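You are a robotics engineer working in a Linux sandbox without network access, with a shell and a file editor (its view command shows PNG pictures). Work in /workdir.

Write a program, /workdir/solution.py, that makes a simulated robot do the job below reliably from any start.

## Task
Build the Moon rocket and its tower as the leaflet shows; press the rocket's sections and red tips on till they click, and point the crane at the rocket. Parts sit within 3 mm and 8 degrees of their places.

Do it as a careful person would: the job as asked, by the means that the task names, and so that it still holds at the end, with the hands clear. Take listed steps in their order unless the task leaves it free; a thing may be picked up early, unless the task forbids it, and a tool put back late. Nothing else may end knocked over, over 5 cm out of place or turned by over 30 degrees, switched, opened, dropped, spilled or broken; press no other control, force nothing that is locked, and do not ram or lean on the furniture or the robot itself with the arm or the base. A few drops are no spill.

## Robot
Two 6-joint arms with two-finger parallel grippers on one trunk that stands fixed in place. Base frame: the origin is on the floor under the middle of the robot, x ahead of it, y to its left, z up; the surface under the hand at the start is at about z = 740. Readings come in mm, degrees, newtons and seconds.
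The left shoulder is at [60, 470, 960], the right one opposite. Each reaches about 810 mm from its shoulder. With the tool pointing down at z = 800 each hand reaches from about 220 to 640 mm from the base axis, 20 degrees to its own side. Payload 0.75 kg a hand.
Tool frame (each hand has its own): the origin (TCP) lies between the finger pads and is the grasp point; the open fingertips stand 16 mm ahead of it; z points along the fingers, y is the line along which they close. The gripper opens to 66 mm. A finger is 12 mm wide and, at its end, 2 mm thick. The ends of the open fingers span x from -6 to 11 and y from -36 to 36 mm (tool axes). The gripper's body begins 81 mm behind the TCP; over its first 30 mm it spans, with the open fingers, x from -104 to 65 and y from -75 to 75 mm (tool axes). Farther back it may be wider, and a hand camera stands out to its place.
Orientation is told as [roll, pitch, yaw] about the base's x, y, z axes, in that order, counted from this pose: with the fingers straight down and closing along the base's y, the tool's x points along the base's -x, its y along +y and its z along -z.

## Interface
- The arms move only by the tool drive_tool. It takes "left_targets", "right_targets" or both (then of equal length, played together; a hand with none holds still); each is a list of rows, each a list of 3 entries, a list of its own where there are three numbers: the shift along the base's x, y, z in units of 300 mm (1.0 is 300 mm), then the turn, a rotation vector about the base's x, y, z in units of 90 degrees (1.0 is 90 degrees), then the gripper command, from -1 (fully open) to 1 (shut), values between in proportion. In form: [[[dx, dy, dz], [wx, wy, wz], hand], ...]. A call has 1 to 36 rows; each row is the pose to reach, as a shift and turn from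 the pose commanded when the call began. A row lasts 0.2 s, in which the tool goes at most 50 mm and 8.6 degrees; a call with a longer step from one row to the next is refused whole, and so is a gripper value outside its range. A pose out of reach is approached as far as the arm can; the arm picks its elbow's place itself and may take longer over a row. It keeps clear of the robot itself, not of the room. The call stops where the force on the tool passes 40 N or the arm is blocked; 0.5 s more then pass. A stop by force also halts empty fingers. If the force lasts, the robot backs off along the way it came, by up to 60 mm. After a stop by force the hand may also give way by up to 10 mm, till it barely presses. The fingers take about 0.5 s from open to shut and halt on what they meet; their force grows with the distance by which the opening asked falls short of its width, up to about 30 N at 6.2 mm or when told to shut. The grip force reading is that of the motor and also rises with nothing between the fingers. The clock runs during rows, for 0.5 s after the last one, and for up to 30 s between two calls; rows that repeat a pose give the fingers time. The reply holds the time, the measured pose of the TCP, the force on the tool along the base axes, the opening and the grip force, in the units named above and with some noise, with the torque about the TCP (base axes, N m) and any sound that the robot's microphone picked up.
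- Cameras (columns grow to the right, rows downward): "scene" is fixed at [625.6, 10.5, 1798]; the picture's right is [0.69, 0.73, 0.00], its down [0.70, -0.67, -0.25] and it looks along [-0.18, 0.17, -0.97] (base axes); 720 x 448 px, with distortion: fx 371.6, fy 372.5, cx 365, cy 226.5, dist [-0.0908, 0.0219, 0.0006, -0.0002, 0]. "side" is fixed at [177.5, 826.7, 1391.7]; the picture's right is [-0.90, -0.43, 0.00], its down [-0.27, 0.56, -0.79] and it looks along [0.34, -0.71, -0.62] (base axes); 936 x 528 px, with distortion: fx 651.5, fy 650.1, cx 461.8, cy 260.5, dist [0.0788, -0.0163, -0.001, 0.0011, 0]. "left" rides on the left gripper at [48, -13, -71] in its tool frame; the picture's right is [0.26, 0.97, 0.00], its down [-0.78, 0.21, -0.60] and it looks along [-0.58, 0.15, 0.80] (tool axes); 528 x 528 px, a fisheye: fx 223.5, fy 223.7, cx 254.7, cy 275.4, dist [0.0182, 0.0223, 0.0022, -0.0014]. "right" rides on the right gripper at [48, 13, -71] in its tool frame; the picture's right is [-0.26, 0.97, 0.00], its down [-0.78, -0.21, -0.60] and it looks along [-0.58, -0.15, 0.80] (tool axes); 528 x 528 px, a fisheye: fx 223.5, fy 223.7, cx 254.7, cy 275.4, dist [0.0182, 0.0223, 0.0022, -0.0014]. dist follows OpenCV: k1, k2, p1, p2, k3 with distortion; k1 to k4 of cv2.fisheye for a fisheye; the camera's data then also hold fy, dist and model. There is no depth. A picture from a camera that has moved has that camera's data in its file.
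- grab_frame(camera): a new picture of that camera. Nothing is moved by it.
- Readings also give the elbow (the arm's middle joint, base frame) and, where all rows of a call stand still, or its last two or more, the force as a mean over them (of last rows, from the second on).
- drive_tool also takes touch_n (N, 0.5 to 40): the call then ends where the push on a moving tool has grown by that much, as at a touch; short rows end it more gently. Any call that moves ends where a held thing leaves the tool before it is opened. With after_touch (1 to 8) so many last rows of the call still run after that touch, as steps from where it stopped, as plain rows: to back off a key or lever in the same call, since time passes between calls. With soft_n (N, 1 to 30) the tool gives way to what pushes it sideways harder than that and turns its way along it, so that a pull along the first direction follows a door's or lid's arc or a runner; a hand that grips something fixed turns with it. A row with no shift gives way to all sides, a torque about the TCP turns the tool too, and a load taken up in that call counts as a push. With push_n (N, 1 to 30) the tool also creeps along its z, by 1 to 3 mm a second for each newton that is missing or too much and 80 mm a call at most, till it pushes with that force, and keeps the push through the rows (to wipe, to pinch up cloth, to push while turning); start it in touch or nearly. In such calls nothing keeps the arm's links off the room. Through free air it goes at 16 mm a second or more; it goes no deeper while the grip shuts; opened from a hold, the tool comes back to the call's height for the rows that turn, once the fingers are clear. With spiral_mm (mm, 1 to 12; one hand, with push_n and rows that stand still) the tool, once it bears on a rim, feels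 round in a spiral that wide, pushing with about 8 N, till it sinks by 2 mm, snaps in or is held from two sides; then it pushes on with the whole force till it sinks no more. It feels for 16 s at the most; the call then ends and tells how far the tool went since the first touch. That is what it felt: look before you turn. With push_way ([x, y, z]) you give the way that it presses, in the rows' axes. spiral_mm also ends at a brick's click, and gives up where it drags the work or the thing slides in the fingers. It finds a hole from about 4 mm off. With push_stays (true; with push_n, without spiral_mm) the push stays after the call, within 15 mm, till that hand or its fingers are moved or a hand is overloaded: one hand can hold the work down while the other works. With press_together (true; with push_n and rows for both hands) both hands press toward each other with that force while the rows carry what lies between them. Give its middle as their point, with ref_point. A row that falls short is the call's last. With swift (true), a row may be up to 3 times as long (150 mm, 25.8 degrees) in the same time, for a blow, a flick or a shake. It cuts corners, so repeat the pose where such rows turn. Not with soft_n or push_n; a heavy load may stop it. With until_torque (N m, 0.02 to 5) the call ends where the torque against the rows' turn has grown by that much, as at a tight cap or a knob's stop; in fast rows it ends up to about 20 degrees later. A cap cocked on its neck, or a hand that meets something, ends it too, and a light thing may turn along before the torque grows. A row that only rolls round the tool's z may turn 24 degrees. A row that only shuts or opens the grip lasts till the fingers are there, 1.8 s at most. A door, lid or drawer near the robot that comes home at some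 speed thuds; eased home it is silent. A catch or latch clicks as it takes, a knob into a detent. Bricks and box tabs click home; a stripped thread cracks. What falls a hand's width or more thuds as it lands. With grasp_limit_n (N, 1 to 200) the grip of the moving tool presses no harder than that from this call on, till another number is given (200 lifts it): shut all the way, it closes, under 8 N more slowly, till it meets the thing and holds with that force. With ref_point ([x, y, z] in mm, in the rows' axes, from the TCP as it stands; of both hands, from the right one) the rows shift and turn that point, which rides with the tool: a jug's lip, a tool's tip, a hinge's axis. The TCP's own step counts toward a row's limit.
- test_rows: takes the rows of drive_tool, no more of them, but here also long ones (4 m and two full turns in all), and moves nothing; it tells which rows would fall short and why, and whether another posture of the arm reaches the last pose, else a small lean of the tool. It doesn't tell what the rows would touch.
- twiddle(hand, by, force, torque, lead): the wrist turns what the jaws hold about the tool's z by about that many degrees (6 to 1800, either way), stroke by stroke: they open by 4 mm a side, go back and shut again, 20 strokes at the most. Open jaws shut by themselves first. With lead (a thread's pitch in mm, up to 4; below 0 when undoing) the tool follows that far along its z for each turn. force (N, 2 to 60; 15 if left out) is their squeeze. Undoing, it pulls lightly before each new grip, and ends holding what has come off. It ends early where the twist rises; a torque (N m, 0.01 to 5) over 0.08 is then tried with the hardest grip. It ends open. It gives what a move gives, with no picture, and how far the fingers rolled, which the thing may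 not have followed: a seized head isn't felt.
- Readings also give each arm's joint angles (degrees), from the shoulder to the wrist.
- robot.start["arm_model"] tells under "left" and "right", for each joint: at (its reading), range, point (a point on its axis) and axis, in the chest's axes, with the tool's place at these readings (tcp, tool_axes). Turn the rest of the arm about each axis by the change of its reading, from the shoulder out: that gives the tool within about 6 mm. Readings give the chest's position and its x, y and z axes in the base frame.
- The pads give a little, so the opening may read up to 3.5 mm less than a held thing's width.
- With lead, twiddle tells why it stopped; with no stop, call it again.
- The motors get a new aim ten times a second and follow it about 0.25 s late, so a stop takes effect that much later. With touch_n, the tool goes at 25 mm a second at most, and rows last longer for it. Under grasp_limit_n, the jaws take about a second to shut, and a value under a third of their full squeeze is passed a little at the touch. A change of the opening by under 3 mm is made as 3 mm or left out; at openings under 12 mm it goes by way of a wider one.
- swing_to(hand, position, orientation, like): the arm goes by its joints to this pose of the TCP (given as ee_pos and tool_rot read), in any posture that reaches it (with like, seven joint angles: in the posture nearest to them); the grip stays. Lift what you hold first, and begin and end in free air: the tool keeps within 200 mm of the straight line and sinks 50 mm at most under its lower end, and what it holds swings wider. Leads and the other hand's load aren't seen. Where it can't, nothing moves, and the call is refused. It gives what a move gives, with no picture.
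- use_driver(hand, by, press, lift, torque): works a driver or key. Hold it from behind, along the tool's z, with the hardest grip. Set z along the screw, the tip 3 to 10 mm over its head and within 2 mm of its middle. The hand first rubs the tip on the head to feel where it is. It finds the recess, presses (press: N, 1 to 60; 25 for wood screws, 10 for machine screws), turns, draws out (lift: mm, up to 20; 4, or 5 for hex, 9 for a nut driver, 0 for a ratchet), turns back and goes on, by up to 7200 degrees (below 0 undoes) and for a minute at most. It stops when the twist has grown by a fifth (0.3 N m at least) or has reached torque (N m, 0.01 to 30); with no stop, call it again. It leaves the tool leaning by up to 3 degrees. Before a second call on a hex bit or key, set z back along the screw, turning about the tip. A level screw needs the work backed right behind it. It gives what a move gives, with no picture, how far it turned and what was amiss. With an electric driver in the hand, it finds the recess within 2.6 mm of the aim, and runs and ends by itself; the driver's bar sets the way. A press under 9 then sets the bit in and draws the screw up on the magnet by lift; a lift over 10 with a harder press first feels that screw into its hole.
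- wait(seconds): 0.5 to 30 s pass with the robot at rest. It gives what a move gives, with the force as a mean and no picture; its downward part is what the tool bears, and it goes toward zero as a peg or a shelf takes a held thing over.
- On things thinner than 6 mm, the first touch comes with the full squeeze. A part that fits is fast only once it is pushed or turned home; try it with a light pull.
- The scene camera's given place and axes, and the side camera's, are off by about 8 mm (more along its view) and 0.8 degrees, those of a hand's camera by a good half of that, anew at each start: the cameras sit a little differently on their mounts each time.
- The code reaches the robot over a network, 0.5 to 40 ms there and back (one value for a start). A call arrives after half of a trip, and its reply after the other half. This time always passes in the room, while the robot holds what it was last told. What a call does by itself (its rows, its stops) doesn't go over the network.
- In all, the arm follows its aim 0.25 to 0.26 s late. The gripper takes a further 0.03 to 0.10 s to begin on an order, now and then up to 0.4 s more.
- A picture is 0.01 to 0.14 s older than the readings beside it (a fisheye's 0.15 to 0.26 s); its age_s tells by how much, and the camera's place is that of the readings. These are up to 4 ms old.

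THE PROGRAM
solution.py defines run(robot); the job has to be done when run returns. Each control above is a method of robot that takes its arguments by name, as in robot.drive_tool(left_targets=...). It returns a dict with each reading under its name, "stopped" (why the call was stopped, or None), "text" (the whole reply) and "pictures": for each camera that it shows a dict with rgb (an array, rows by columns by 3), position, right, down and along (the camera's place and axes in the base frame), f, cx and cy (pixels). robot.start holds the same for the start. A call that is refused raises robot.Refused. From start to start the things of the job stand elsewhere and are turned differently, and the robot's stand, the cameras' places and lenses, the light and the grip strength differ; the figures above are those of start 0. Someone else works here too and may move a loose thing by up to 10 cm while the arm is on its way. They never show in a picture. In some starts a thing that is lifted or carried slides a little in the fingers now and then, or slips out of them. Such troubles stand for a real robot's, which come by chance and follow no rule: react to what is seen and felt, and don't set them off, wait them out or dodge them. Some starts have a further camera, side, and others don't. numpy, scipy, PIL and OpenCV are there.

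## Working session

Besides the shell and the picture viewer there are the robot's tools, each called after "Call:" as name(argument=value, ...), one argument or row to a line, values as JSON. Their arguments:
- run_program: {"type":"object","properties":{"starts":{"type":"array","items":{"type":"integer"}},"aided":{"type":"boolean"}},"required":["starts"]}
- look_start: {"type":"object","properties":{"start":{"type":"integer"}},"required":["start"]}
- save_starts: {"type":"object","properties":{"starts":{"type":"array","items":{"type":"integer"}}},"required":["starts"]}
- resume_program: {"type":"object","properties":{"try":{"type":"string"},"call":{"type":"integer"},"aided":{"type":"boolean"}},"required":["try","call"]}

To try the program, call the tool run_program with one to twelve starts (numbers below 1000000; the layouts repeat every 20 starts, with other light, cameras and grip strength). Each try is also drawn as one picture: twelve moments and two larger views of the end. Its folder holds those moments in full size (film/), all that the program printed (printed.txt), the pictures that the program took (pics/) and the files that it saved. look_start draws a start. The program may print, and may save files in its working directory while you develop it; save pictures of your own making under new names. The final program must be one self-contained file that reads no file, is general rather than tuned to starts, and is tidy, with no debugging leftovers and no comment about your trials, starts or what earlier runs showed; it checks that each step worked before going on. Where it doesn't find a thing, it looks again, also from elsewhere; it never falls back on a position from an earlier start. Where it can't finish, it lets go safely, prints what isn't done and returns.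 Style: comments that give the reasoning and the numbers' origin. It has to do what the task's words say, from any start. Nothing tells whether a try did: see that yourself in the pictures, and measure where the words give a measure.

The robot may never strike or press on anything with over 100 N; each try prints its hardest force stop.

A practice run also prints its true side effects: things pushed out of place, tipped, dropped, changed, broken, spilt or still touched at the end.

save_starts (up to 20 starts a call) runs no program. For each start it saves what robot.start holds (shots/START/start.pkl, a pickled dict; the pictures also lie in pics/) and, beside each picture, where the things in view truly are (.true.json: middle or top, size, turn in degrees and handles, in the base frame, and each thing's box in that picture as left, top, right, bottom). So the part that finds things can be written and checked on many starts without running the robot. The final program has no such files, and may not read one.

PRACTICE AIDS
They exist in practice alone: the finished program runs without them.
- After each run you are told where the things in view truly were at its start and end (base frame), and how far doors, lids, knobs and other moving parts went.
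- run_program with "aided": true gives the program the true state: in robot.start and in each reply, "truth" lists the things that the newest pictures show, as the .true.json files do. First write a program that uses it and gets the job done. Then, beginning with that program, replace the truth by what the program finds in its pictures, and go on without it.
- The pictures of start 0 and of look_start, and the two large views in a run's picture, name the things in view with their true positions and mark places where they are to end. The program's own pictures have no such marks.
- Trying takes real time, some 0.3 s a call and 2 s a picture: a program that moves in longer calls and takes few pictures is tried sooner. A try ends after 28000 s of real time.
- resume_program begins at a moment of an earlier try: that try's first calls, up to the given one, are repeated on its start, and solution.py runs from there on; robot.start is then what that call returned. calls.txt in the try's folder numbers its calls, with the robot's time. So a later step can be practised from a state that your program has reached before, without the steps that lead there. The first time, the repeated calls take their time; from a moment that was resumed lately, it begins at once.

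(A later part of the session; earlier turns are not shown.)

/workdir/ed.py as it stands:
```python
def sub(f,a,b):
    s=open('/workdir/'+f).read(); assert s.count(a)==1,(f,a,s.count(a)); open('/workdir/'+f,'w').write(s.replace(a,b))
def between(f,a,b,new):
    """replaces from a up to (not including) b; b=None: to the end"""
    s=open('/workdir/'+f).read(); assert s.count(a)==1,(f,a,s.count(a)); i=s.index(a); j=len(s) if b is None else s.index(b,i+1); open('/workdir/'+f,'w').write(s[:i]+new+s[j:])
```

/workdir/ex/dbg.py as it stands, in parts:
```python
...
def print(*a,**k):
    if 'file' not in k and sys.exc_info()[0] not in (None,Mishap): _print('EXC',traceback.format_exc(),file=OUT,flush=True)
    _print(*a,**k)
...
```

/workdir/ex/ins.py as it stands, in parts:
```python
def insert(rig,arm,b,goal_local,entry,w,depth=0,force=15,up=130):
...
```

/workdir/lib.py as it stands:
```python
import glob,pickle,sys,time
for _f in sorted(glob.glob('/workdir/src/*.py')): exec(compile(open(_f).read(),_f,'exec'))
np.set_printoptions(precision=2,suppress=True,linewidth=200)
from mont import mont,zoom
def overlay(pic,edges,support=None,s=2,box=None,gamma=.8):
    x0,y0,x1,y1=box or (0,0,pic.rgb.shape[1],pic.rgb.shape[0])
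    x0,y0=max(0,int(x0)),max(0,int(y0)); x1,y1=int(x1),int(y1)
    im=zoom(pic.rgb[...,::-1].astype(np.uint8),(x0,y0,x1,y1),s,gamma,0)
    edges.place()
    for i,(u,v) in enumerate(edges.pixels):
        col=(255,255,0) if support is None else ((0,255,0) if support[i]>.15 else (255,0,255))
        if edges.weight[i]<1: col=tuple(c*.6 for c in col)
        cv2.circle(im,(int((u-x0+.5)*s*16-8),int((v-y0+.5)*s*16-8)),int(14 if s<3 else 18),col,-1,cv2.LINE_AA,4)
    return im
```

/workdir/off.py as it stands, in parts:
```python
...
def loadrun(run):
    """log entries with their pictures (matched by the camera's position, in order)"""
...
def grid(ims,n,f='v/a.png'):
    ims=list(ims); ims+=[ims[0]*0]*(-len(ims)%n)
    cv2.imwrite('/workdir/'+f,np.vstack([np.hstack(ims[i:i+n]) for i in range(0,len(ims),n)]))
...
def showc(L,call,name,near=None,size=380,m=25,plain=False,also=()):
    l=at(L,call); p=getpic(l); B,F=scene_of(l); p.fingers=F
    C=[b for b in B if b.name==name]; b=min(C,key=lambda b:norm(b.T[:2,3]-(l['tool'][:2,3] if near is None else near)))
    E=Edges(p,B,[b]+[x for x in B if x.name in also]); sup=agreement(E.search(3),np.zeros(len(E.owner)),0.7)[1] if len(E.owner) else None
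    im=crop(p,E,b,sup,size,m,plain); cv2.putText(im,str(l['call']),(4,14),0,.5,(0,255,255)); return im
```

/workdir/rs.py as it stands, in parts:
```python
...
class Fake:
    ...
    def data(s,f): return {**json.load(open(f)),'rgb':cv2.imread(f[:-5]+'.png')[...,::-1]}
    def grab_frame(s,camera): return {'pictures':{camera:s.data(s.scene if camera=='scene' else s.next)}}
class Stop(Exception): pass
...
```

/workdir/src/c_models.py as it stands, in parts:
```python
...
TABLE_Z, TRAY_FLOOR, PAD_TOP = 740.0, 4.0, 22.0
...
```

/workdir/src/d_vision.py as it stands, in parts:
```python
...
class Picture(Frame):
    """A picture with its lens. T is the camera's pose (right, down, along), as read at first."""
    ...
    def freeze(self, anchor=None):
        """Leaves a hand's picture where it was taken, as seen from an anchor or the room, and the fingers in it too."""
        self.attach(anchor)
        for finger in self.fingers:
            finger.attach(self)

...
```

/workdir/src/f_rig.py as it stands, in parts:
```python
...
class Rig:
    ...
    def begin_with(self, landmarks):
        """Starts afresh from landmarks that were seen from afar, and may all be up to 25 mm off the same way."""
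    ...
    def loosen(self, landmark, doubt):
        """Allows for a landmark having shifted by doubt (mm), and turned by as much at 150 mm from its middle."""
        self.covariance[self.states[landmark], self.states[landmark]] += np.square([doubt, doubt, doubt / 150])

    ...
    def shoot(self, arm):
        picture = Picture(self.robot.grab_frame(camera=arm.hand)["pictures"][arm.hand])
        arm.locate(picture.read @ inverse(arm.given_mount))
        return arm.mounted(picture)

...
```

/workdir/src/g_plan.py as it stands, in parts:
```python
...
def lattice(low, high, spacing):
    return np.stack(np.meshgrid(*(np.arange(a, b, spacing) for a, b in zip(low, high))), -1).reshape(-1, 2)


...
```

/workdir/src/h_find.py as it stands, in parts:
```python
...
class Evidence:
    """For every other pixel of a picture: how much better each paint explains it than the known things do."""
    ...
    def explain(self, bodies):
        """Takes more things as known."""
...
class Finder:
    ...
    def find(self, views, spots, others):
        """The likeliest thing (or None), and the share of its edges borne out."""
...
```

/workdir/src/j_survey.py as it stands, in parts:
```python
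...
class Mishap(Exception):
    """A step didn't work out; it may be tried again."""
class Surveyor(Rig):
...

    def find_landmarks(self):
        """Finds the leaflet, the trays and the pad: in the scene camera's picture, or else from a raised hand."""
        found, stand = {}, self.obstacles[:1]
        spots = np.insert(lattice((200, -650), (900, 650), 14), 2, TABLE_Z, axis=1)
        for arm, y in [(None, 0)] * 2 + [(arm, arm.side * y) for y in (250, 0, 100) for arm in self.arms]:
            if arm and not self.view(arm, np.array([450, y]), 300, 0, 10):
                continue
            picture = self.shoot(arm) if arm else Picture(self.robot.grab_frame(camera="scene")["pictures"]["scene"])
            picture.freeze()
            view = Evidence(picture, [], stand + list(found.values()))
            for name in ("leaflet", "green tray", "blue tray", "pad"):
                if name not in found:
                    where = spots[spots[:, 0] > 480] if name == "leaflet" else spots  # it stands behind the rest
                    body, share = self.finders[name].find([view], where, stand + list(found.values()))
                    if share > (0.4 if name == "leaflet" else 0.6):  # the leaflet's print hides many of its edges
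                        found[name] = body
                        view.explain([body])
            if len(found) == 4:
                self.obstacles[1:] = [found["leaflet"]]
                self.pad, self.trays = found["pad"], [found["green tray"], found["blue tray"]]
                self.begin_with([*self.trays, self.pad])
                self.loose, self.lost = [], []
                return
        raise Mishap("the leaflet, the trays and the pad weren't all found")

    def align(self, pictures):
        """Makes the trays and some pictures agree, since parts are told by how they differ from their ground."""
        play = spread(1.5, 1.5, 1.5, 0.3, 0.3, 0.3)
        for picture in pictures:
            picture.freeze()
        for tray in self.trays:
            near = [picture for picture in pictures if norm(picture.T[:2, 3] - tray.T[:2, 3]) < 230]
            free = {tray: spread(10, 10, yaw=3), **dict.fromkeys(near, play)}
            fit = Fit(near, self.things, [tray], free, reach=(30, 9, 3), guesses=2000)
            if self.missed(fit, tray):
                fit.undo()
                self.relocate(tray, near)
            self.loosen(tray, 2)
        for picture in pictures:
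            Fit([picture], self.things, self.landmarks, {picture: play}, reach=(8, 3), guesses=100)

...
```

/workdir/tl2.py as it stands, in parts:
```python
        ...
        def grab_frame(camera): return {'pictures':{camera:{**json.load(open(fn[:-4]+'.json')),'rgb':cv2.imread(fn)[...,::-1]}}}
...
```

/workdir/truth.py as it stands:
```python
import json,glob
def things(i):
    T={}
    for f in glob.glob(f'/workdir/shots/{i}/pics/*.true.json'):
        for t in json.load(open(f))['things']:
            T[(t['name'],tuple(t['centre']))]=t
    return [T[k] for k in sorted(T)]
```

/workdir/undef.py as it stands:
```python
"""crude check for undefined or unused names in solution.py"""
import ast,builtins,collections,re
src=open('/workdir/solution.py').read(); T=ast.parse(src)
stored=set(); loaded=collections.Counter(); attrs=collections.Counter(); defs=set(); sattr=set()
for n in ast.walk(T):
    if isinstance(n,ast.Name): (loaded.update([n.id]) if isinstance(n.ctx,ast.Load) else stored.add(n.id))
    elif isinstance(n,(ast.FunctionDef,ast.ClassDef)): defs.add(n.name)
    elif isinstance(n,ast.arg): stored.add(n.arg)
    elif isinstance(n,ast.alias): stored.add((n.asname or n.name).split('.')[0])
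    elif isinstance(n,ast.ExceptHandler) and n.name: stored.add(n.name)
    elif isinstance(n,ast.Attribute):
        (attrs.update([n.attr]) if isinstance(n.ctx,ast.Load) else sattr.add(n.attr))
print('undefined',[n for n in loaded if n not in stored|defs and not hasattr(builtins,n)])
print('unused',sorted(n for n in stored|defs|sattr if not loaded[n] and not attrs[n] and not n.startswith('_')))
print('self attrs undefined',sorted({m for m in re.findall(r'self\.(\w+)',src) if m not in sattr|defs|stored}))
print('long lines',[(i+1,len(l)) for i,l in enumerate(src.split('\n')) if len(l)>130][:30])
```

```bash
cd /workdir; export OMP_NUM_THREADS=1; python - <<'E'
from ed import *
between('src/j_survey.py','    def find_landmarks(self):','    def align(self','''    def far_views(self):
        """Pictures of the table, best first: from the fixed cameras with the arms parked, then with the arms elsewhere
        since they may hide things, and at last from a raised hand."""
        cameras = [camera for camera in ("scene", "side") if camera in self.robot.start["pictures"]]
        postures = [(arm, np.array([450, arm.side * y])) for y in (250, 0, -200) for arm in self.arms]
        for arm, point in [(None, None)] * 2 + postures:
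            if arm is None or self.view(arm, point, 300, 0, 10):
                yield from (Picture(self.robot.grab_frame(camera=camera)["pictures"][camera]) for camera in cameras)
        yield from (self.shoot(arm) for arm, point in postures if self.view(arm, point, 300, 0, 10))

    def find_landmarks(self):
        """Finds the leaflet, the trays and the pad. A fair find counts only once a few pictures have shown no better."""
        found, stand, sources = {}, self.obstacles[:1], {}
        shares = dict.fromkeys(("leaflet", "green tray", "blue tray", "pad"), 0.0)
        spots = np.insert(lattice((200, -650), (900, 650), 14), 2, TABLE_Z, axis=1)
        for number, picture in enumerate(self.far_views()):
            picture.freeze()
            enough = 0.75 if number < 3 else self.SURE
            known = stand + [found[name] for name in found if shares[name] > enough]
            view = Evidence(picture, [], known)
            for name in (name for name in shares if shares[name] <= enough):
                where = spots[spots[:, 0] > 480] if name == "leaflet" else spots  # it stands behind the rest
                body, share = self.finders[name].find([view], where, known)
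                if share > max(shares[name], self.SURE):
                    found[name], shares[name], sources[name] = body, share, picture
                    known.append(body)
                    view.explain([body])
            if min(shares.values()) > enough:
                break
        else:
            raise Mishap("the leaflet, the trays and the pad weren't all found")
        self.obstacles[1:] = [found["leaflet"]]
        self.pad, self.trays = found["pad"], [found["green tray"], found["blue tray"]]
        self.begin_with([*self.trays, self.pad])
        self.loose, self.lost = [], []
        for name in ("green tray", "blue tray"):  # another camera is off in another way
            self.loosen(found[name], 0 if sources[name] is sources["pad"] else 12)

''')
E
python undef.py; cat ex/dbg.py; cat ex/drop.py ex/padshift.py
```

```text
undefined []
unused []
self attrs undefined []
long lines [(2339, 188), (2359, 231), (2377, 149), (2382, 345), (2383, 212), (2388, 237), (2392, 264), (2402, 133), (2415, 169), (2441, 162)]
import pickle,time,traceback,sys
np.set_printoptions(precision=1,suppress=True,linewidth=200)
LOG=[]; DRV=[]; OUT=open('log.txt','w'); CALLS=[0]
class Proxy:
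    def __init__(s,robot): s.r=robot; s.start=robot.start; s.Refused=robot.Refused
    def __getattr__(s,n):
        f=getattr(s.r,n)
        def g(**k):
            r=f(**k); CALLS[0]+=1
            x=[l for l in r.get('text','').split('\n') if l and not l.startswith(('left_','right_','time','chest','left joints allow','right joints allow','left joint a','right joint a'))]
            if x and n!='grab_frame': print('%4d         !!'%CALLS[0],x,file=OUT,flush=True)
            return r
        return g
def note(b,*a): print('%4d %5.0f'%(CALLS[0],b.reply['time']),*a,file=OUT,flush=True)
def dd(d): return np.r_[d[:3],np.degrees(d[3:])]
def hook(cls,name):
    def deco(f):
        orig=getattr(cls,name); setattr(cls,name,lambda self,*a,**k: f(orig,self,*a,**k))
    return deco
def held_err(b,arm):
    leg=getattr(b,'leg',None)
    if not arm.held or not leg: return ''
    st=leg.station.step; G=(st.ground(b.pad).T@st.local if st else leg.station.T)@leg.end_spin; d=dd(gap(G,arm.held.T))
    return 'part %s'%d if norm(d[:2])<30 else ''
@hook(Picture,'__init__')
def _(orig,p,data): orig(p,data); p.data=data
@hook(Rig,'follow')
def _(orig,b,arm,path,rest=1,free=True,**o):
    q0,c0,l0=arm.q,arm.chain.angles(arm.command),arm.bias.copy(); orig(b,arm,path,rest,free,**o)
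    DRV.append(dict(call=CALLS[0],hand=arm.hand,q0=q0,c0=c0,path=np.array(path),cmd=arm.chain.angles(arm.command),q=arm.q,slack=arm.slack,lead=l0,free=free,rest=rest,stop=b.reply['stopped'],F=arm.force,J=arm.chain.jacobian(arm.q)))
@hook(Rig,'move')
def _(orig,b,arm,goal,*a,**k):
    orig(b,arm,goal,*a,**k); note(b,'  move',dd(gap(goal,arm.T))[:3],held_err(b,arm),'F',arm.force)
@hook(Rig,'stir')
def _(orig,b,arm,c,r,f):
    orig(b,arm,c,r,f); note(b,'  stir',r,held_err(b,arm),'F',arm.force)
@hook(Rig,'grip')
def _(orig,b,arm,w,*a):
    T=arm.T; orig(b,arm,w,*a); note(b,'  grip',w,'->',arm.width,b.reply[arm.hand+'_grasp_force'],dd(gap(T,arm.T))[:3])
@hook(Rig,'bear')
def _(orig,b,arm,line,f):
    orig(b,arm,line,f); L=b.line; note(b,'    bear %d trim'%f,(line-L)[:2,3],'off',dd(gap(L,arm.T)),'F',arm.force,'w',arm.width)
@hook(Rig,'press')
def _(orig,b,arm,line,most,done):
    b.line=line; orig(b,arm,line,most,done)
@hook(Surveyor,'travel')
def _(orig,b,arm,goal):
    orig(b,arm,goal); note(b,' travel',arm.hand,goal[:3,3].round(),dd(gap(goal,arm.T))[:3],'q',np.degrees(arm.q).round(),'bias',np.degrees(arm.bias))
@hook(Surveyor,'look')
def _(orig,b,pic,free=None,*a,**k):
    arm=pic.parent; T=arm.T; B={x:x.local for x in free or {}}; P=[x.T for x in b.landmarks]
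    f=orig(b,pic,free,*a,**k)
    note(b,'  look',*['%s %.2f/%d'%(x.name[0],*f.seen(x))+(' MOVED%s'%dd(gap(p,x.T))[[0,1,5]] if norm(gap(p,x.T))>2 else '') for x,p in zip(b.landmarks,P) if f.seen(x)[1]>10],'arm',dd(gap(T,arm.T))[:3],*['| %s %.2f/%d %s'%(x.name,*f.seen(x),dd(gap(B[x],x.local))) for x in B],held_err(b,arm),'LOST %s'%[x.name for x in b.lost] if b.lost else '')
    LOG.append(dict(call=CALLS[0],pic={k:v for k,v in pic.data.items() if k!='rgb'},T=pic.T,hand=arm.hand,q=arm.q,width=arm.width,tool=arm.T,bodies=[(x.name,x.T,getattr(x.parent,'hand',None)) for x in b.things]))
    return f
@hook(Finder,'find')
def _(orig,f,views,*a):
    t=time.process_time(); body,share=orig(f,views,*a)
    print('           FIND',f.name,'%.2f'%share,*((body.T[:3,3].round(),'yaw %.0f lean %.0f'%(yaw_of(body.T),lean_of(body.T))) if body else ()),'views',len(views),'cpu %.1f'%(time.process_time()-t),file=OUT,flush=True); return body,share
@hook(Builder,'take')
def _(orig,b,part,leg):
    b.leg=leg; h=leg.hold
    note(b,'TAKE',part.name,part.T[:3,3].round(),'lean %.0f'%lean_of(part.T),leg.arm.hand,'tilt %.0f'%bearing([-h[2,2],h[:3,2]@np.cross(h[:3,1],(0,0,1))]),'grip',(h@GRIP_POINT)[:3,3],'to',leg.station.step.title if leg.station.step else leg.station.T[:3,3].round())
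    orig(b,part,leg)
for _n in ('mount','set_down','put_away','search','relocate','confirm','press_home','audit','draw_pad'):
    hook(Builder,_n)(lambda orig,b,*a,_n=_n: (note(b,' '+_n.upper()),orig(b,*a))[1])
@hook(Surveyor,'align')
def _(orig,b,pics):
    P=[x.T for x in b.trays]; orig(b,pics); note(b,' ALIGN',*[dd(gap(p,x.T))[[0,1,5]] for p,x in zip(P,b.trays)])
@hook(Surveyor,'missed')
def _(orig,b,fit,body):
    r=orig(b,fit,body)
    if r or (sys._getframe(2).f_code.co_name=='audit'): note(b,'    missed' if r else '    audit',body.name,'%.2f/%d'%fit.seen(body))
    return r
@hook(Mishap,'__init__')
def _(orig,e,*a): orig(e,*a); print('%4d       MISHAP'%CALLS[0],*a,file=OUT,flush=True)
_print=print
def print(*a,**k):
    if 'file' not in k and sys.exc_info()[0] not in (None,Mishap): _print('EXC',traceback.format_exc(),file=OUT,flush=True)
    _print(*a,**k)
_run=run
def run(robot):
    t=time.time()
    try: _run(Proxy(robot))
    finally:
        pickle.dump(LOG,open('log.pkl','wb')); pickle.dump(DRV,open('drv.pkl','wb')); print('real %.0f cpu %.0f'%(time.time()-t,time.process_time()),file=OUT,flush=True)
# practice only: lets some parts fall from a low height, to exercise the recovery
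import zlib
DROPPED=set(); RND=[None]
DROP_KINDS='tail first booster tip ring second third capsule escape tower'.split(); DROP_P=0.35
@hook(Surveyor,'travel')
def _(orig,b,arm,goal):
    if RND[0] is None: RND[0]=np.random.default_rng(zlib.crc32(b.robot.start['pictures']['left']['rgb'].tobytes()))
    part=arm.held
    if part and part.name in DROP_KINDS and id(part) not in DROPPED:
        DROPPED.add(id(part))
        if RND[0].random()<DROP_P:
            h=RND[0].uniform(10,45); up=shift(*RND[0].normal(size=2)*3,h)@arm.T
            b.move(arm,leaned(arm,up,part.T[:3,3]),15,rest=0); note(b,'INJECT drop',part.name,round(h+20))
            w=arm.opening; b.grip(arm,KINDS[part.name].opening); b.grip(arm,w,KINDS[part.name].force)
    orig(b,arm,goal)
# practice only: the pad is believed to be elsewhere, as if it had been moved
SHIFTED=[]
@hook(Builder,'arrange_pad')
def _(orig,b):
    if not SHIFTED:
        SHIFTED.append(1); r=np.random.default_rng(); a=r.uniform(0,6.28); d=r.uniform(40,90)
        T=shift(d*np.cos(a),d*np.sin(a))@b.pad.T@turn('z',r.uniform(-20,20)); note(b,'INJECT pad',b.pad.T[:2,3],yaw_of(b.pad.T),'->',T[:2,3],yaw_of(T)); b.pad.T=T
    orig(b)
```

```bash
cd /workdir; export OMP_NUM_THREADS=1; sed -i "s/def grab_frame(s,camera): return {'pictures':{camera:s.data(s.scene if camera=='scene' else s.next)}}/def grab_frame(s,camera): return {'pictures':{camera:s.start['pictures']['side'] if camera=='side' else s.data(s.scene if camera=='scene' else s.next)}}/" rs.py; (python rs.py a > o1 2>&1 &); python rs.py b > o2 2>&1; sleep 20; cat o1 o2 | cut -c1-220
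```

```text
016_start21 p 0.80/0.92 g 0.51/0.56 b 0.43/0.51 off [ 3.8 -0.7] cpu 73 
    fir65 sec77 tai84 tow90 tow89 boo79 rin92 thi85 cra90 tip97 fin95 fin94 fin93 fin91 cap89 esc81 boo82 tip95L 
016_start23 p 0.83/0.95 g 0.70/0.75 b 0.52/0.55 off [-2.9 -4.5] cpu 71 
    fir69 sec71 tai82 tow82 tow80 boo78 boo82 rin88 thi82 cra87 tip95 fin92 fin90 fin92 fin90 cap79 esc79 tip82L 
028_start26 p 0.64/0.89 g 0.62/0.65 b 0.40/0.50 off [-6.6  1.8] cpu 65 
    fir60 sec66 tai87 tow82 tow78 boo83 rin86 thi81 cra84 tip97 tip96 fin91 fin92 fin88 fin92 cap81 esc72 boo77 
028_start43 p 0.79/0.93 g 0.43/0.46 b 0.36/0.48 off [-2.3 -0.3] cpu 68 
    fir67 sec81 tai78 tow80 tow79 boo85 boo81 rin92 thi87 cra86 tip97 fin94 fin90 fin92 fin92 cap79 esc74 tip88L 
032_start48 p 0.83/0.93 g 0.63/0.64 b 0.44/0.56 off [ 6.2 -3.7] cpu 72 
    fir61 sec78 tai87 tow90 tow88 boo78 rin95 thi86 cra97 tip97 fin93 fin95 fin91 fin93 cap89 esc83 boo75 tip92L 
032_start50 p 0.61/0.87 g 0.44/0.45 b 0.62/0.68 off [-4.9  2.1] cpu 80 
    fir73 tai86 tow76 tow85 boo80 rin85 thi74 cra91 tip97 fin93 fin90 fin88 fin92 esc76 sec67 boo80 tip95L cap89 
033_start60 p 0.83/0.92 g 0.46/0.53 b 0.61/0.69 off [4.7 2.3] cpu 49 
    fir78 sec73 tai80 tow86 tow82 boo91 boo83 rin92 thi86 cra95 tip97 tip97 fin94 fin92 fin87 fin90 cap86 esc84 
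033_start70 p 0.78/0.88 g 0.61/0.71 b 0.58/0.65 off [-2.4  0.6] cpu 62 
    fir69 sec71 tai79 tow83 tow82 boo83 boo74 rin88 thi82 cra88 tip97 fin90 fin89 fin82 fin91 cap86 esc82 tip95L 
016_start22 p 0.83/0.92 g 0.45/0.56 b 0.62/0.64 off [2.3 0.5] cpu 78 
    fir63 sec64 tai80 tow76 tow85 boo83 boo82 rin91 thi82 cra90 tip97 fin95 fin90 fin92 fin92 cap89 esc78 tip92L 
016_start25 p 0.84/0.90 g 0.66/0.68 b 0.42/0.44 off [-4.5  2.6] cpu 62 
    fir67 sec63 tai72 tow80 tow85 boo90 boo88 rin94 thi85 cra89 tip97 tip96 fin91 fin91 fin89 fin88 cap82 esc79 
028_start27 p 0.75/0.87 g 0.56/0.73 b 0.47/0.49 off [-4.3  2.1] cpu 76 
    fir61 sec68 tai78 tow78 tow78 boo89 rin93 thi84 cra92 tip97 fin93 fin88 fin92 fin94 cap84 esc79 boo70 tip95L 
028_start45 p 0.83/0.92 g 0.75/0.82 b 0.43/0.45 off [-4.5  1.5] cpu 56 
    fir76 sec68 tai82 tow84 tow86 boo92 boo92 rin94 thi85 cra89 tip97 tip97 fin93 fin91 fin91 fin94 cap85 esc77 
032_start49 p 0.78/0.91 g 0.35/0.43 b 0.40/0.51 off [ 4.2 -0.2] cpu 70 
    fir65 sec72 tai80 tow83 tow83 boo81 boo76 rin92 thi82 cra92 tip97 fin90 fin89 fin91 fin91 cap89 esc78 tip92L 
032_start51 p 0.74/0.87 g 0.66/0.71 b 0.54/0.66 off [-4.8 -4.4] cpu 61 
    fir72 sec78 tai82 tow90 tow86 boo81 rin88 thi85 cra95 tip97 fin91 fin92 fin89 fin91 cap88 esc80 boo81 tip94L 
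033_start64 p 0.80/0.90 g 0.45/0.50 b 0.46/0.63 off [-4.8 -1.1] cpu 70 
    fir67 tai81 tow71 tow84 boo84 boo76 rin81 thi78 cra91 tip97 fin91 fin90 fin90 fin89 cap81 esc79 sec72 tip94L 
033_start72 p 0.89/0.93 g 0.52/0.57 b 0.38/0.50 off [ 0.9 -0.5] cpu 54 
    fir71 sec80 tai81 tow88 tow87 boo91 boo89 rin93 thi80 cra93 tip97 fin93 fin85 fin91 fin89 cap87 esc76 tip93L 
```

```bash
cd /workdir; cat tplan.py | cut -c1-260; echo; grep -E "MISHAP|INJECT|EXC|PUT_AWAY|DRAW|SEARCH|TAKE|RELOC" runs/039_start108/log.txt | cut -c1-170 | awk '!/EXC/||n++<2'; grep -m1 -B14 -A16 "^EXC" runs/039_start108/log.txt | cut -c1-230
```

```text
from lib import *
from truth import things
KEY={'tail section':'tail','red tail fin':'fin','first stage':'first','strap-on booster':'booster','black interstage ring':'ring','second stage':'second','third stage':'third','silver capsule':'capsule','tower section':'tower','yellow crane':'crane'}
def world(i,rng):
    TT=things(i); g=lambda n:[t for t in TT if n in t['name']]
    tr=g('pad')[0]; pad=Body('pad',pad_shape(),upright(*tr['centre'][:2],740,tr['yaw']))
    a=g('first')[0]; b=g('second')[0]
    trays=[Body('green',tray_shape('green'),upright(*a['centre'][:2],740,a['yaw']+90)@shift(-92,-62)),Body('blue',tray_shape('blue'),upright(*b['centre'][:2],740,b['yaw']+90)@shift(-92,-62))]
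    parts=[]
    rel={'tail':[(0,66,-90)],'fin':[(x,y,-90) for x in(-108,-67) for y in(48,-48)],'first':[(92,62,0)],'booster':[(95,-13,0),(95,-73,0)],'tip':[(3,-13,0),(3,-73,0)],
         'ring':[(-92,62,0)],'second':[(92,62,0)],'third':[(0,70,0)],'capsule':[(-92,-12,0)],'escape':[(-92,-76,0)],'tower':[(95,-15,0),(95,-75,0)]}
    for k,l in rel.items():
        for x,y,yaw in l: parts.append(Body(k,SHAPES[k],trays[k not in('tail','fin','first','booster','tip')].T@upright(x,y,4,yaw)))
    c=g('crane'); parts.append(Body('crane',SHAPES['crane'],upright(*c[0]['centre'][:2],744,c[0]['yaw'])))
    t=[p for p in parts if p.name=='tip'][rng.integers(2)]; t.T=t.T@upright(0,0,13,rng.uniform(0,360))@turn('y',95)@shift(0,0,-13)
    return pad,trays,parts
if __name__=='__main__':
  for i in map(int,sys.argv[1:]):
    s=pickle.load(open(f'shots/{i}/start.pkl','rb')); arms=[Arm(h,s) for h in('left','right')]; O=[Outline(a) for a in arms]
    pad,trays,parts=world(i,np.random.default_rng(i)); loose=list(parts); out=[]; t0=time.time()
    for group in leaflet_steps():
        for _ in group:
            todo=[st for st in group if st.part is None]; k=KINDS[todo[0].name]
            c=[p for p in loose if p.name==k.name]; c=[p for p in c if lean_of(p.T)>30] or c
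            goals=[Station((st.base.part if st.base else pad).T@st.local,st.entry+8,st) for st in todo]
            R=[]
            for p in c[:2]:
                rests=resting_places([pad]+trays,[x for x in [pad]+parts if x is not p],k)
                P=Planner(O,p,goals,rests,[pad]+trays+parts); R.append((*P.plan(),p,P))
            cost,leg,p,P=min(R,key=lambda r:r[0])
            if leg is None: out.append(k.name+':FAIL'); st=todo[0]
            else:
                st=P.stations[P.series[-1][0]].step
                out.append('%s:%.1f'%(k.name[:4],cost-4)+''.join('%s%+d'%('LR'[a],round(bearing([-k.holds[h][2,2],(k.holds[h][:3,2]@np.cross(k.holds[h][:3,1],(0,0,1)))]))) for _,a,h,_ in P.series[::2])+('' if P.tested.sum()<300 else '#%d'%P.tested.sum()))
            st.part=p; p.T=(st.base.part if st.base else pad).T@st.local; loose.remove(p)
    print(i,'%.0fs'%(time.time()-t0),' '.join(out),flush=True)

  34    86 INJECT pad [534.2 126.2] -150.33429618614198 -> [481.7 131.6] -160.00935989788547
  35   123 TAKE tail [553. 449. 744.] lean 0 left tilt 0 grip [ 0.  0. 23.] to tail section
  47       MISHAP the pad has been moved
  47   143  PUT_AWAY
  60   170  RELOCATE
  60   170  DRAW_PAD
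  74   229 TAKE tail [396. 228. 740.] lean 0 left tilt 12 grip [ 0.  0. 23.] to tail section
  96   259 TAKE fin [484. 430. 744.] lean 1 left tilt 0 grip [ 4.  0. 25.] to fin
 116   293 TAKE fin [437. 434. 744.] lean 2 left tilt 0 grip [ 4.  0. 25.] to fin
 139   332 TAKE fin [478. 336. 744.] lean 1 left tilt 12 grip [ 4.  0. 25.] to fin
 162   366 TAKE fin [440. 339. 744.] lean 0 left tilt 12 grip [ 4.  0. 25.] to fin
 188   408 TAKE first [638. 444. 744.] lean 0 left tilt 12 grip [ 0.  0. 60.] to first stage
 224   461 TAKE booster [637. 366. 744.] lean 0 left tilt 12 grip [ 0.  0. 80.] to booster
 248   497 TAKE booster [637. 308. 744.] lean 0 left tilt 24 grip [ 0.  0. 91.] to booster
 260   514 INJECT drop booster 47
 264       MISHAP the booster isn't in the fingers
 264   523  PUT_AWAY
 266       MISHAP the booster has slipped out
 266   526  SEARCH
 286   580 TAKE booster [565. 348. 755.] lean 89 left tilt 54 grip [ 0.  0. 80.] to booster
 298   602 INJECT drop booster 57
 303       MISHAP the booster isn't in the fingers
 303   617  PUT_AWAY
 305       MISHAP the booster has slipped out
 305   620  SEARCH
 325   674 TAKE booster [571. 353. 753.] lean 88 left tilt 49 grip [ 0.  0. 80.] to booster
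 327       MISHAP the booster isn't where it was
 327   685  SEARCH
 335       MISHAP the booster can't be brought to its place by either hand
 335   706  SEARCH
 343   728 TAKE booster [578. 277. 758.] lean 91 left tilt 90 grip [ 0.  0. 80.] to [480. 396. 744.]
 345       MISHAP something near the booster has been moved
 370       MISHAP the booster can't be brought to its place by either hand
 370   806  SEARCH
 379   861 TAKE booster [578. 278. 758.] lean 91 left tilt 62 grip [ 0.  0. 91.] to booster
 400   905 TAKE tip [541. 307. 744.] lean 0 left tilt 12 grip [ 0.  0. 13.] to red tip
 437   959 TAKE tip [551. 418. 744.] lean 0 left tilt 12 grip [ 0.  0. 13.] to red tip
 450   978 INJECT drop tip 33
 454       MISHAP the tip isn't in the fingers
 454   988  PUT_AWAY
 456       MISHAP the tip has slipped out
 456   991  SEARCH
 476  1044 TAKE tip [537. 427. 759.] lean 106 left tilt 90 grip [ 0.  0. 13.] to [464. 421. 760.]
 496       MISHAP the tip isn't where it was
 496  1080  SEARCH
 504  1098 TAKE tip [445. 427. 753.] lean 79 left tilt 43 grip [ 0.  0. 13.] to red tip
 516       MISHAP the tip sits too far askew in the fingers
 516  1128  PUT_AWAY
EXC Traceback (most recent call last):
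 521  1143  PUT_AWAY
EXC Traceback (most recent call last):
 522  1156  PUT_AWAY
 522  1156  PUT_AWAY
 522  1156  PUT_AWAY
 522  1156  PUT_AWAY
 522  1156  PUT_AWAY
 522  1156  PUT_AWAY
 522  1156  PUT_AWAY
 522       MISHAP one step has failed too often
 522  1156  PUT_AWAY
 513  1118   look g 0.59/181 arm [-0.  0. -0.] | tip 0.44/91 [-0.6  0.   3.3  0.1  0.5 -0.1]  
 513  1118   look g 0.60/181 arm [-0.  0.  0.] | tip 0.38/72 [ 4.3  0.4 -3.9 -0.  13.4 -0.1]  
 513  1118  MOUNT
 515  1128  travel left [523. 135. 914.] [-1.4 -1.8  3.2] q [ -53.   55.   45.   58.   93. -102.] bias [ 0.1  0.1  0.1 -0.1 -0.1  0.1]
 516  1128   look g 0.81/120 p 0.94/68 arm [ 0.5  1.2 -1.1] | tip 0.38/76 [-2.4  0.1  3.6  0.  -4.  -0. ] | booster 0.54/56 [ 0.6 -0.5 -0.2  0.   0.   0. ] part [ 3.4  2.5 35.5  3.2 -3.2  0.2] 
 516  1128   look g 0.79/128 p 0.93/68 arm [ 0.   0.1 -0.1] | tip 0.39/97 [ 4.   0.6 -4.2 -0.1 45.3 -0.5] | booster 0.60/57 [ 0.2  0.  -0.1  0.   0.  -0. ] part [ -3.8  -4.2  34.3 -32.2  31.1   0.6] 
 516       MISHAP the tip sits too far askew in the fingers
 516  1128  PUT_AWAY
 516  1128  SET_DOWN
 520         !! ["left hand out of reach, approached as far as the arm can: row 2 (row 2: the arm can't take that pose from this posture; short by 15.0 mm and 5.0 degrees)"]
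 520  1143   move [1.5 1.7 4.7]  F [-2.8  1.1  1. ]
 520  1143  travel left [459. 427. 793.] [1.5 1.7 4.7] q [ -7.  19. 131.  32.   2. -33.] bias [0. 0. 0. 0. 0. 0.]
 521  1143   look g 0.73/204 p 0.64/36 arm [0.1 0.6 0.4] | tip 0.43/130 [-3.6 -0.8 -8.6 -0.3 12.6 -1.2]  
 521  1143   look g 0.73/200 p 0.64/36 arm [ 0.1  0.2 -0.2] | tip 0.63/124 [-6.7 -0.3 -6.2 -0.4 16.5 -0.6]  
EXC Traceback (most recent call last):
  File "solution.py", line 2291, in build
    self.free_hands()
    ~~~~~~~~~~~~~~~^^
  File "solution.py", line 2275, in free_hands
    self.put_away(arm)
    ~~~~~~~~~~~~~^^^^^
  File "solution.py", line 2347, in <lambda>
    orig=getattr(cls,name); setattr(cls,name,lambda self,*a,**k: f(orig,self,*a,**k))
                                                                 ~^^^^^^^^^^^^^^^^^^
  File "solution.py", line 2395, in <lambda>
    hook(Builder,_n)(lambda orig,b,*a,_n=_n: (note(b,' '+_n.upper()),orig(b,*a))[1])
                                                                     ~~~~^^^^^^
  File "solution.py", line 2118, in put_away
    self.set_down(arm, spot, max(rise, 35))
    ~~~~~~~~~~~~~^^^^^^^^^^^^^^^^^^^^^^^^^^
  File "solution.py", line 2347, in <lambda>
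```

```bash
cd /workdir; export OMP_NUM_THREADS=1; grep -m1 -A60 "^EXC" runs/039_start108/log.txt | grep -E "in [a-z_]+$|Refused" | cut -c1-200; sed -n '/^ 476  1044 TAKE/,/^ 513  1118  MOUNT/p' runs/039_start108/log.txt | cut -c1-220; python - <<'E'
from off import *
L=loadrun('039_start108')
C=[l['call'] for l in L if 477<=l['call']<=521]; print(C)
grid([showc(L,c,'tip',size=300,m=35) for c in (479,481,484,488,491,496,506,508,510,513,516,521)],4)
E
```

```text
  File "solution.py", line 2291, in build
  File "solution.py", line 2275, in free_hands
  File "solution.py", line 2118, in put_away
  File "solution.py", line 2096, in set_down
  File "solution.py", line 2362, in _
  File "solution.py", line 982, in move
  File "solution.py", line 2358, in _
  File "solution.py", line 976, in follow
  File "solution.py", line 960, in drive
  File "solution.py", line 2338, in g
Refused: row 2 steps farther than a row can; nothing moved
  File "solution.py", line 2291, in build
 476  1044 TAKE tip [537. 427. 759.] lean 106 left tilt 90 grip [ 0.  0. 13.] to [464. 421. 760.]
 477  1055  travel left [553. 428. 818.] [0.  2.  0.1] q [-5. 50. 59.  0. 89. -4.] bias [-0.1 -0.1  0.2 -0.1 -0.   0.1]
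 478  1055   look g 0.72/227 p 0.66/33 arm [ 0.1 -0.8 -0.9] | tip 1.00/86 [ 1.3 -4.1  1.7  0.   4.7  2.4]  
 479  1058   move [ 0.1 -2.   0.4]  F [-7.8  1.2  0.9]
 480  1058   look g 0.78/221 p 1.00/11 arm [-0.2 -0.  -0.1] | tip 0.96/102 [ 0.3  0.3  1.  -0.4  3.6 -0.9]  
 481  1060   move [ 1.1 -0.5  0.9]  F [-8.1  0.8  1. ]
 482  1060   look g 0.73/145 arm [-0.1 -0.  -0.2] | tip 0.96/117 [-0.  -0.3 -0.2  0.3 -0.8  1.5]  
 483  1062   grip 0 -> 25.0 19.2 [-0.4  0.8 -0.5]
 484  1064   move [-0.9 -0.3 -0.7]  F [ 6.7  0.1 -2.2]
 485  1064   look g 0.82/196 arm [-0.   0.1  0.1] | tip 0.91/117 [ 0.1  0.   0.5  0.  -1.9 -0.9]  
 485  1064  SET_DOWN
 486  1067  travel left [481. 422. 788.] [ 0.2 -0.4  0.5] q [-6. 42. 82. -0. 77. -4.] bias [ 0.1 -0.1  0.2 -0.1 -0.1 -0. ]
 487  1067   look g 0.91/231 arm [-0.2  0.4 -0.5] | tip 0.94/103 [ 0.1 -0.1  0.2  0.  -1.  -0.4] part [ 0.1 -0.6 25.2  0.1 -0.8  0.1] 
 488  1069   move [0.4 0.3 3.4] part [ 0.4  0.2  8.3 -0.2 -0.4  0.1] F [-4.8  0.5  5. ]
 489  1070   move [0.8 0.2 3.3] part [ 0.8  0.2  8.3 -0.1 -0.   0.1] F [-5.4  0.7  7.8]
 490  1072   move [-0.4 -0.3  8. ] part [-0.4 -0.2  6.1  0.1  0.3 -0.2] F [-4.4  0.6 18.5]
 491  1073     bear 4 trim [0. 0.] off [-0.6 -0.4  6.   0.1  0.3 -0.1] F [-2.4  0.4  4.9] w 25.0
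 492  1075     bear 8 trim [0.4 0.3] off [-0.5 -0.4  6.   0.1  0.3 -0.1] F [-1.5 -0.4  5. ] w 25.0
 493  1076     bear 0 trim [0. 0.] off [-0.5 -0.5  6.1  0.1  0.3 -0.1] F [0.1 1.  0.9] w 25.0
 494  1077   grip 42.0 -> 42.0 0.1 [ 0.2 -0.6  0.3]
 495  1080   move [ 0.3 -0.3 -2.8]  F [ 0.3 -0.2 -2.5]
 496  1080   look g 0.82/257 arm [ 0.5 -1.   0.1] | tip 0.06/88 [-2.7  3.4  0.2 -0.4  0.9 -4.2]  
 496       MISHAP the tip isn't where it was
 496  1080  SEARCH
 497  1085  travel left [393. 430. 950.] [-0.4  1.9 -0.6] q [ -8.  -6. 119.   3.  59.   1.] bias [-0.1  0.1  0.   0.   0.   0. ]
 498  1085   look g 0.92/191 p 0.68/136 arm [ 0.5 -1.1 -0.7]  
 499  1089  travel left [393. 430. 925.] [-0.4  0.4  0.2] q [ -4.  -2. 120.  -6.  58.  49.] bias [-0.  -0.   0.1 -0.  -0.2  0.1]
 500  1089   look g 0.85/170 p 0.68/118 arm [ 0.  -1.2 -0.4]  
 501  1094  travel left [393. 430. 925.] [ 0.5  1.4 -0.5] q [-11.  -1. 119.  11.  58. -47.] bias [-0.  -0.2  0.1 -0.  -0.1  0.1]
 502  1094   look g 0.77/198 p 0.86/59 arm [ 0.4 -0.4 -0. ]  
 503  1098  travel left [393. 430. 905.] [-0.3 -0.   1.2] q [ -8.  10. 108.   2.  74.   1.] bias [ 0.  -0.1  0.2 -0.1 -0.2  0.2]
 504  1098   look g 0.79/199 p 0.94/22 arm [ 0.6 -0.7 -0.2]  
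 504  1098  ALIGN [ 0.2  0.2 -0.2] [0. 0. 0.]
           FIND tip 0.81 [445. 427. 754.] yaw -26 lean 80 views 4 cpu 1.6
           FIND tip 0.82 [445. 427. 753.] yaw -12 lean 79 views 4 cpu 1.4
 504  1098 TAKE tip [445. 427. 753.] lean 79 left tilt 43 grip [ 0.  0. 13.] to red tip
 505  1108  travel left [463. 428. 815.] [-0.3  1.5  1. ] q [-4. 47. 71. -2. 99. -2.] bias [-0.   0.1  0.  -0.1 -0.   0.1]
 506  1108     missed green tray 0.30/198
 506  1108   look arm [0.2 0.  0.1] | tip 0.62/81 [-1.7  2.  -2.2  0.8 -7.6 -6.7]  
 506  1108   look arm [0.2 0.  0.1] | tip 0.62/81 [-1.7  2.  -2.2  0.8 -7.6 -6.7]  
 507  1111   move [-0.4 -0.2  0.7]  F [ 4.8 -0.9 -3.3]
 508  1111   look g 0.66/188 arm [-0.  -0.3 -1.9] | tip 0.53/81 [ 1.1 -1.5 -0.1 -0.2 -0.4  2. ]  
 509  1114   move [ 1.3 -0.3 -0.3]  F [-4.9  0.7  2.5]
 510  1114   look g 0.69/166 arm [-0.2 -0.1 -0.5] | tip 0.46/91 [ 0.5 -0.3  0.  -0.3  0.   2.6]  
 511  1116   grip 0 -> 24.0 18.3 [ 0.4  0.5 -0.5]
 512  1118   move [ 0.1 -0.  -0. ]  F [ 4.5  0.  -2.8]
 513  1118   look g 0.59/181 arm [-0.  0. -0.] | tip 0.44/91 [-0.6  0.   3.3  0.1  0.5 -0.1]  
 513  1118   look g 0.60/181 arm [-0.  0.  0.] | tip 0.38/72 [ 4.3  0.4 -3.9 -0.  13.4 -0.1]  
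 513  1118  MOUNT
[478, 480, 482, 485, 487, 496, 498, 500, 502, 504, 506, 506, 508, 510, 513, 513, 516, 516, 521, 521]
```

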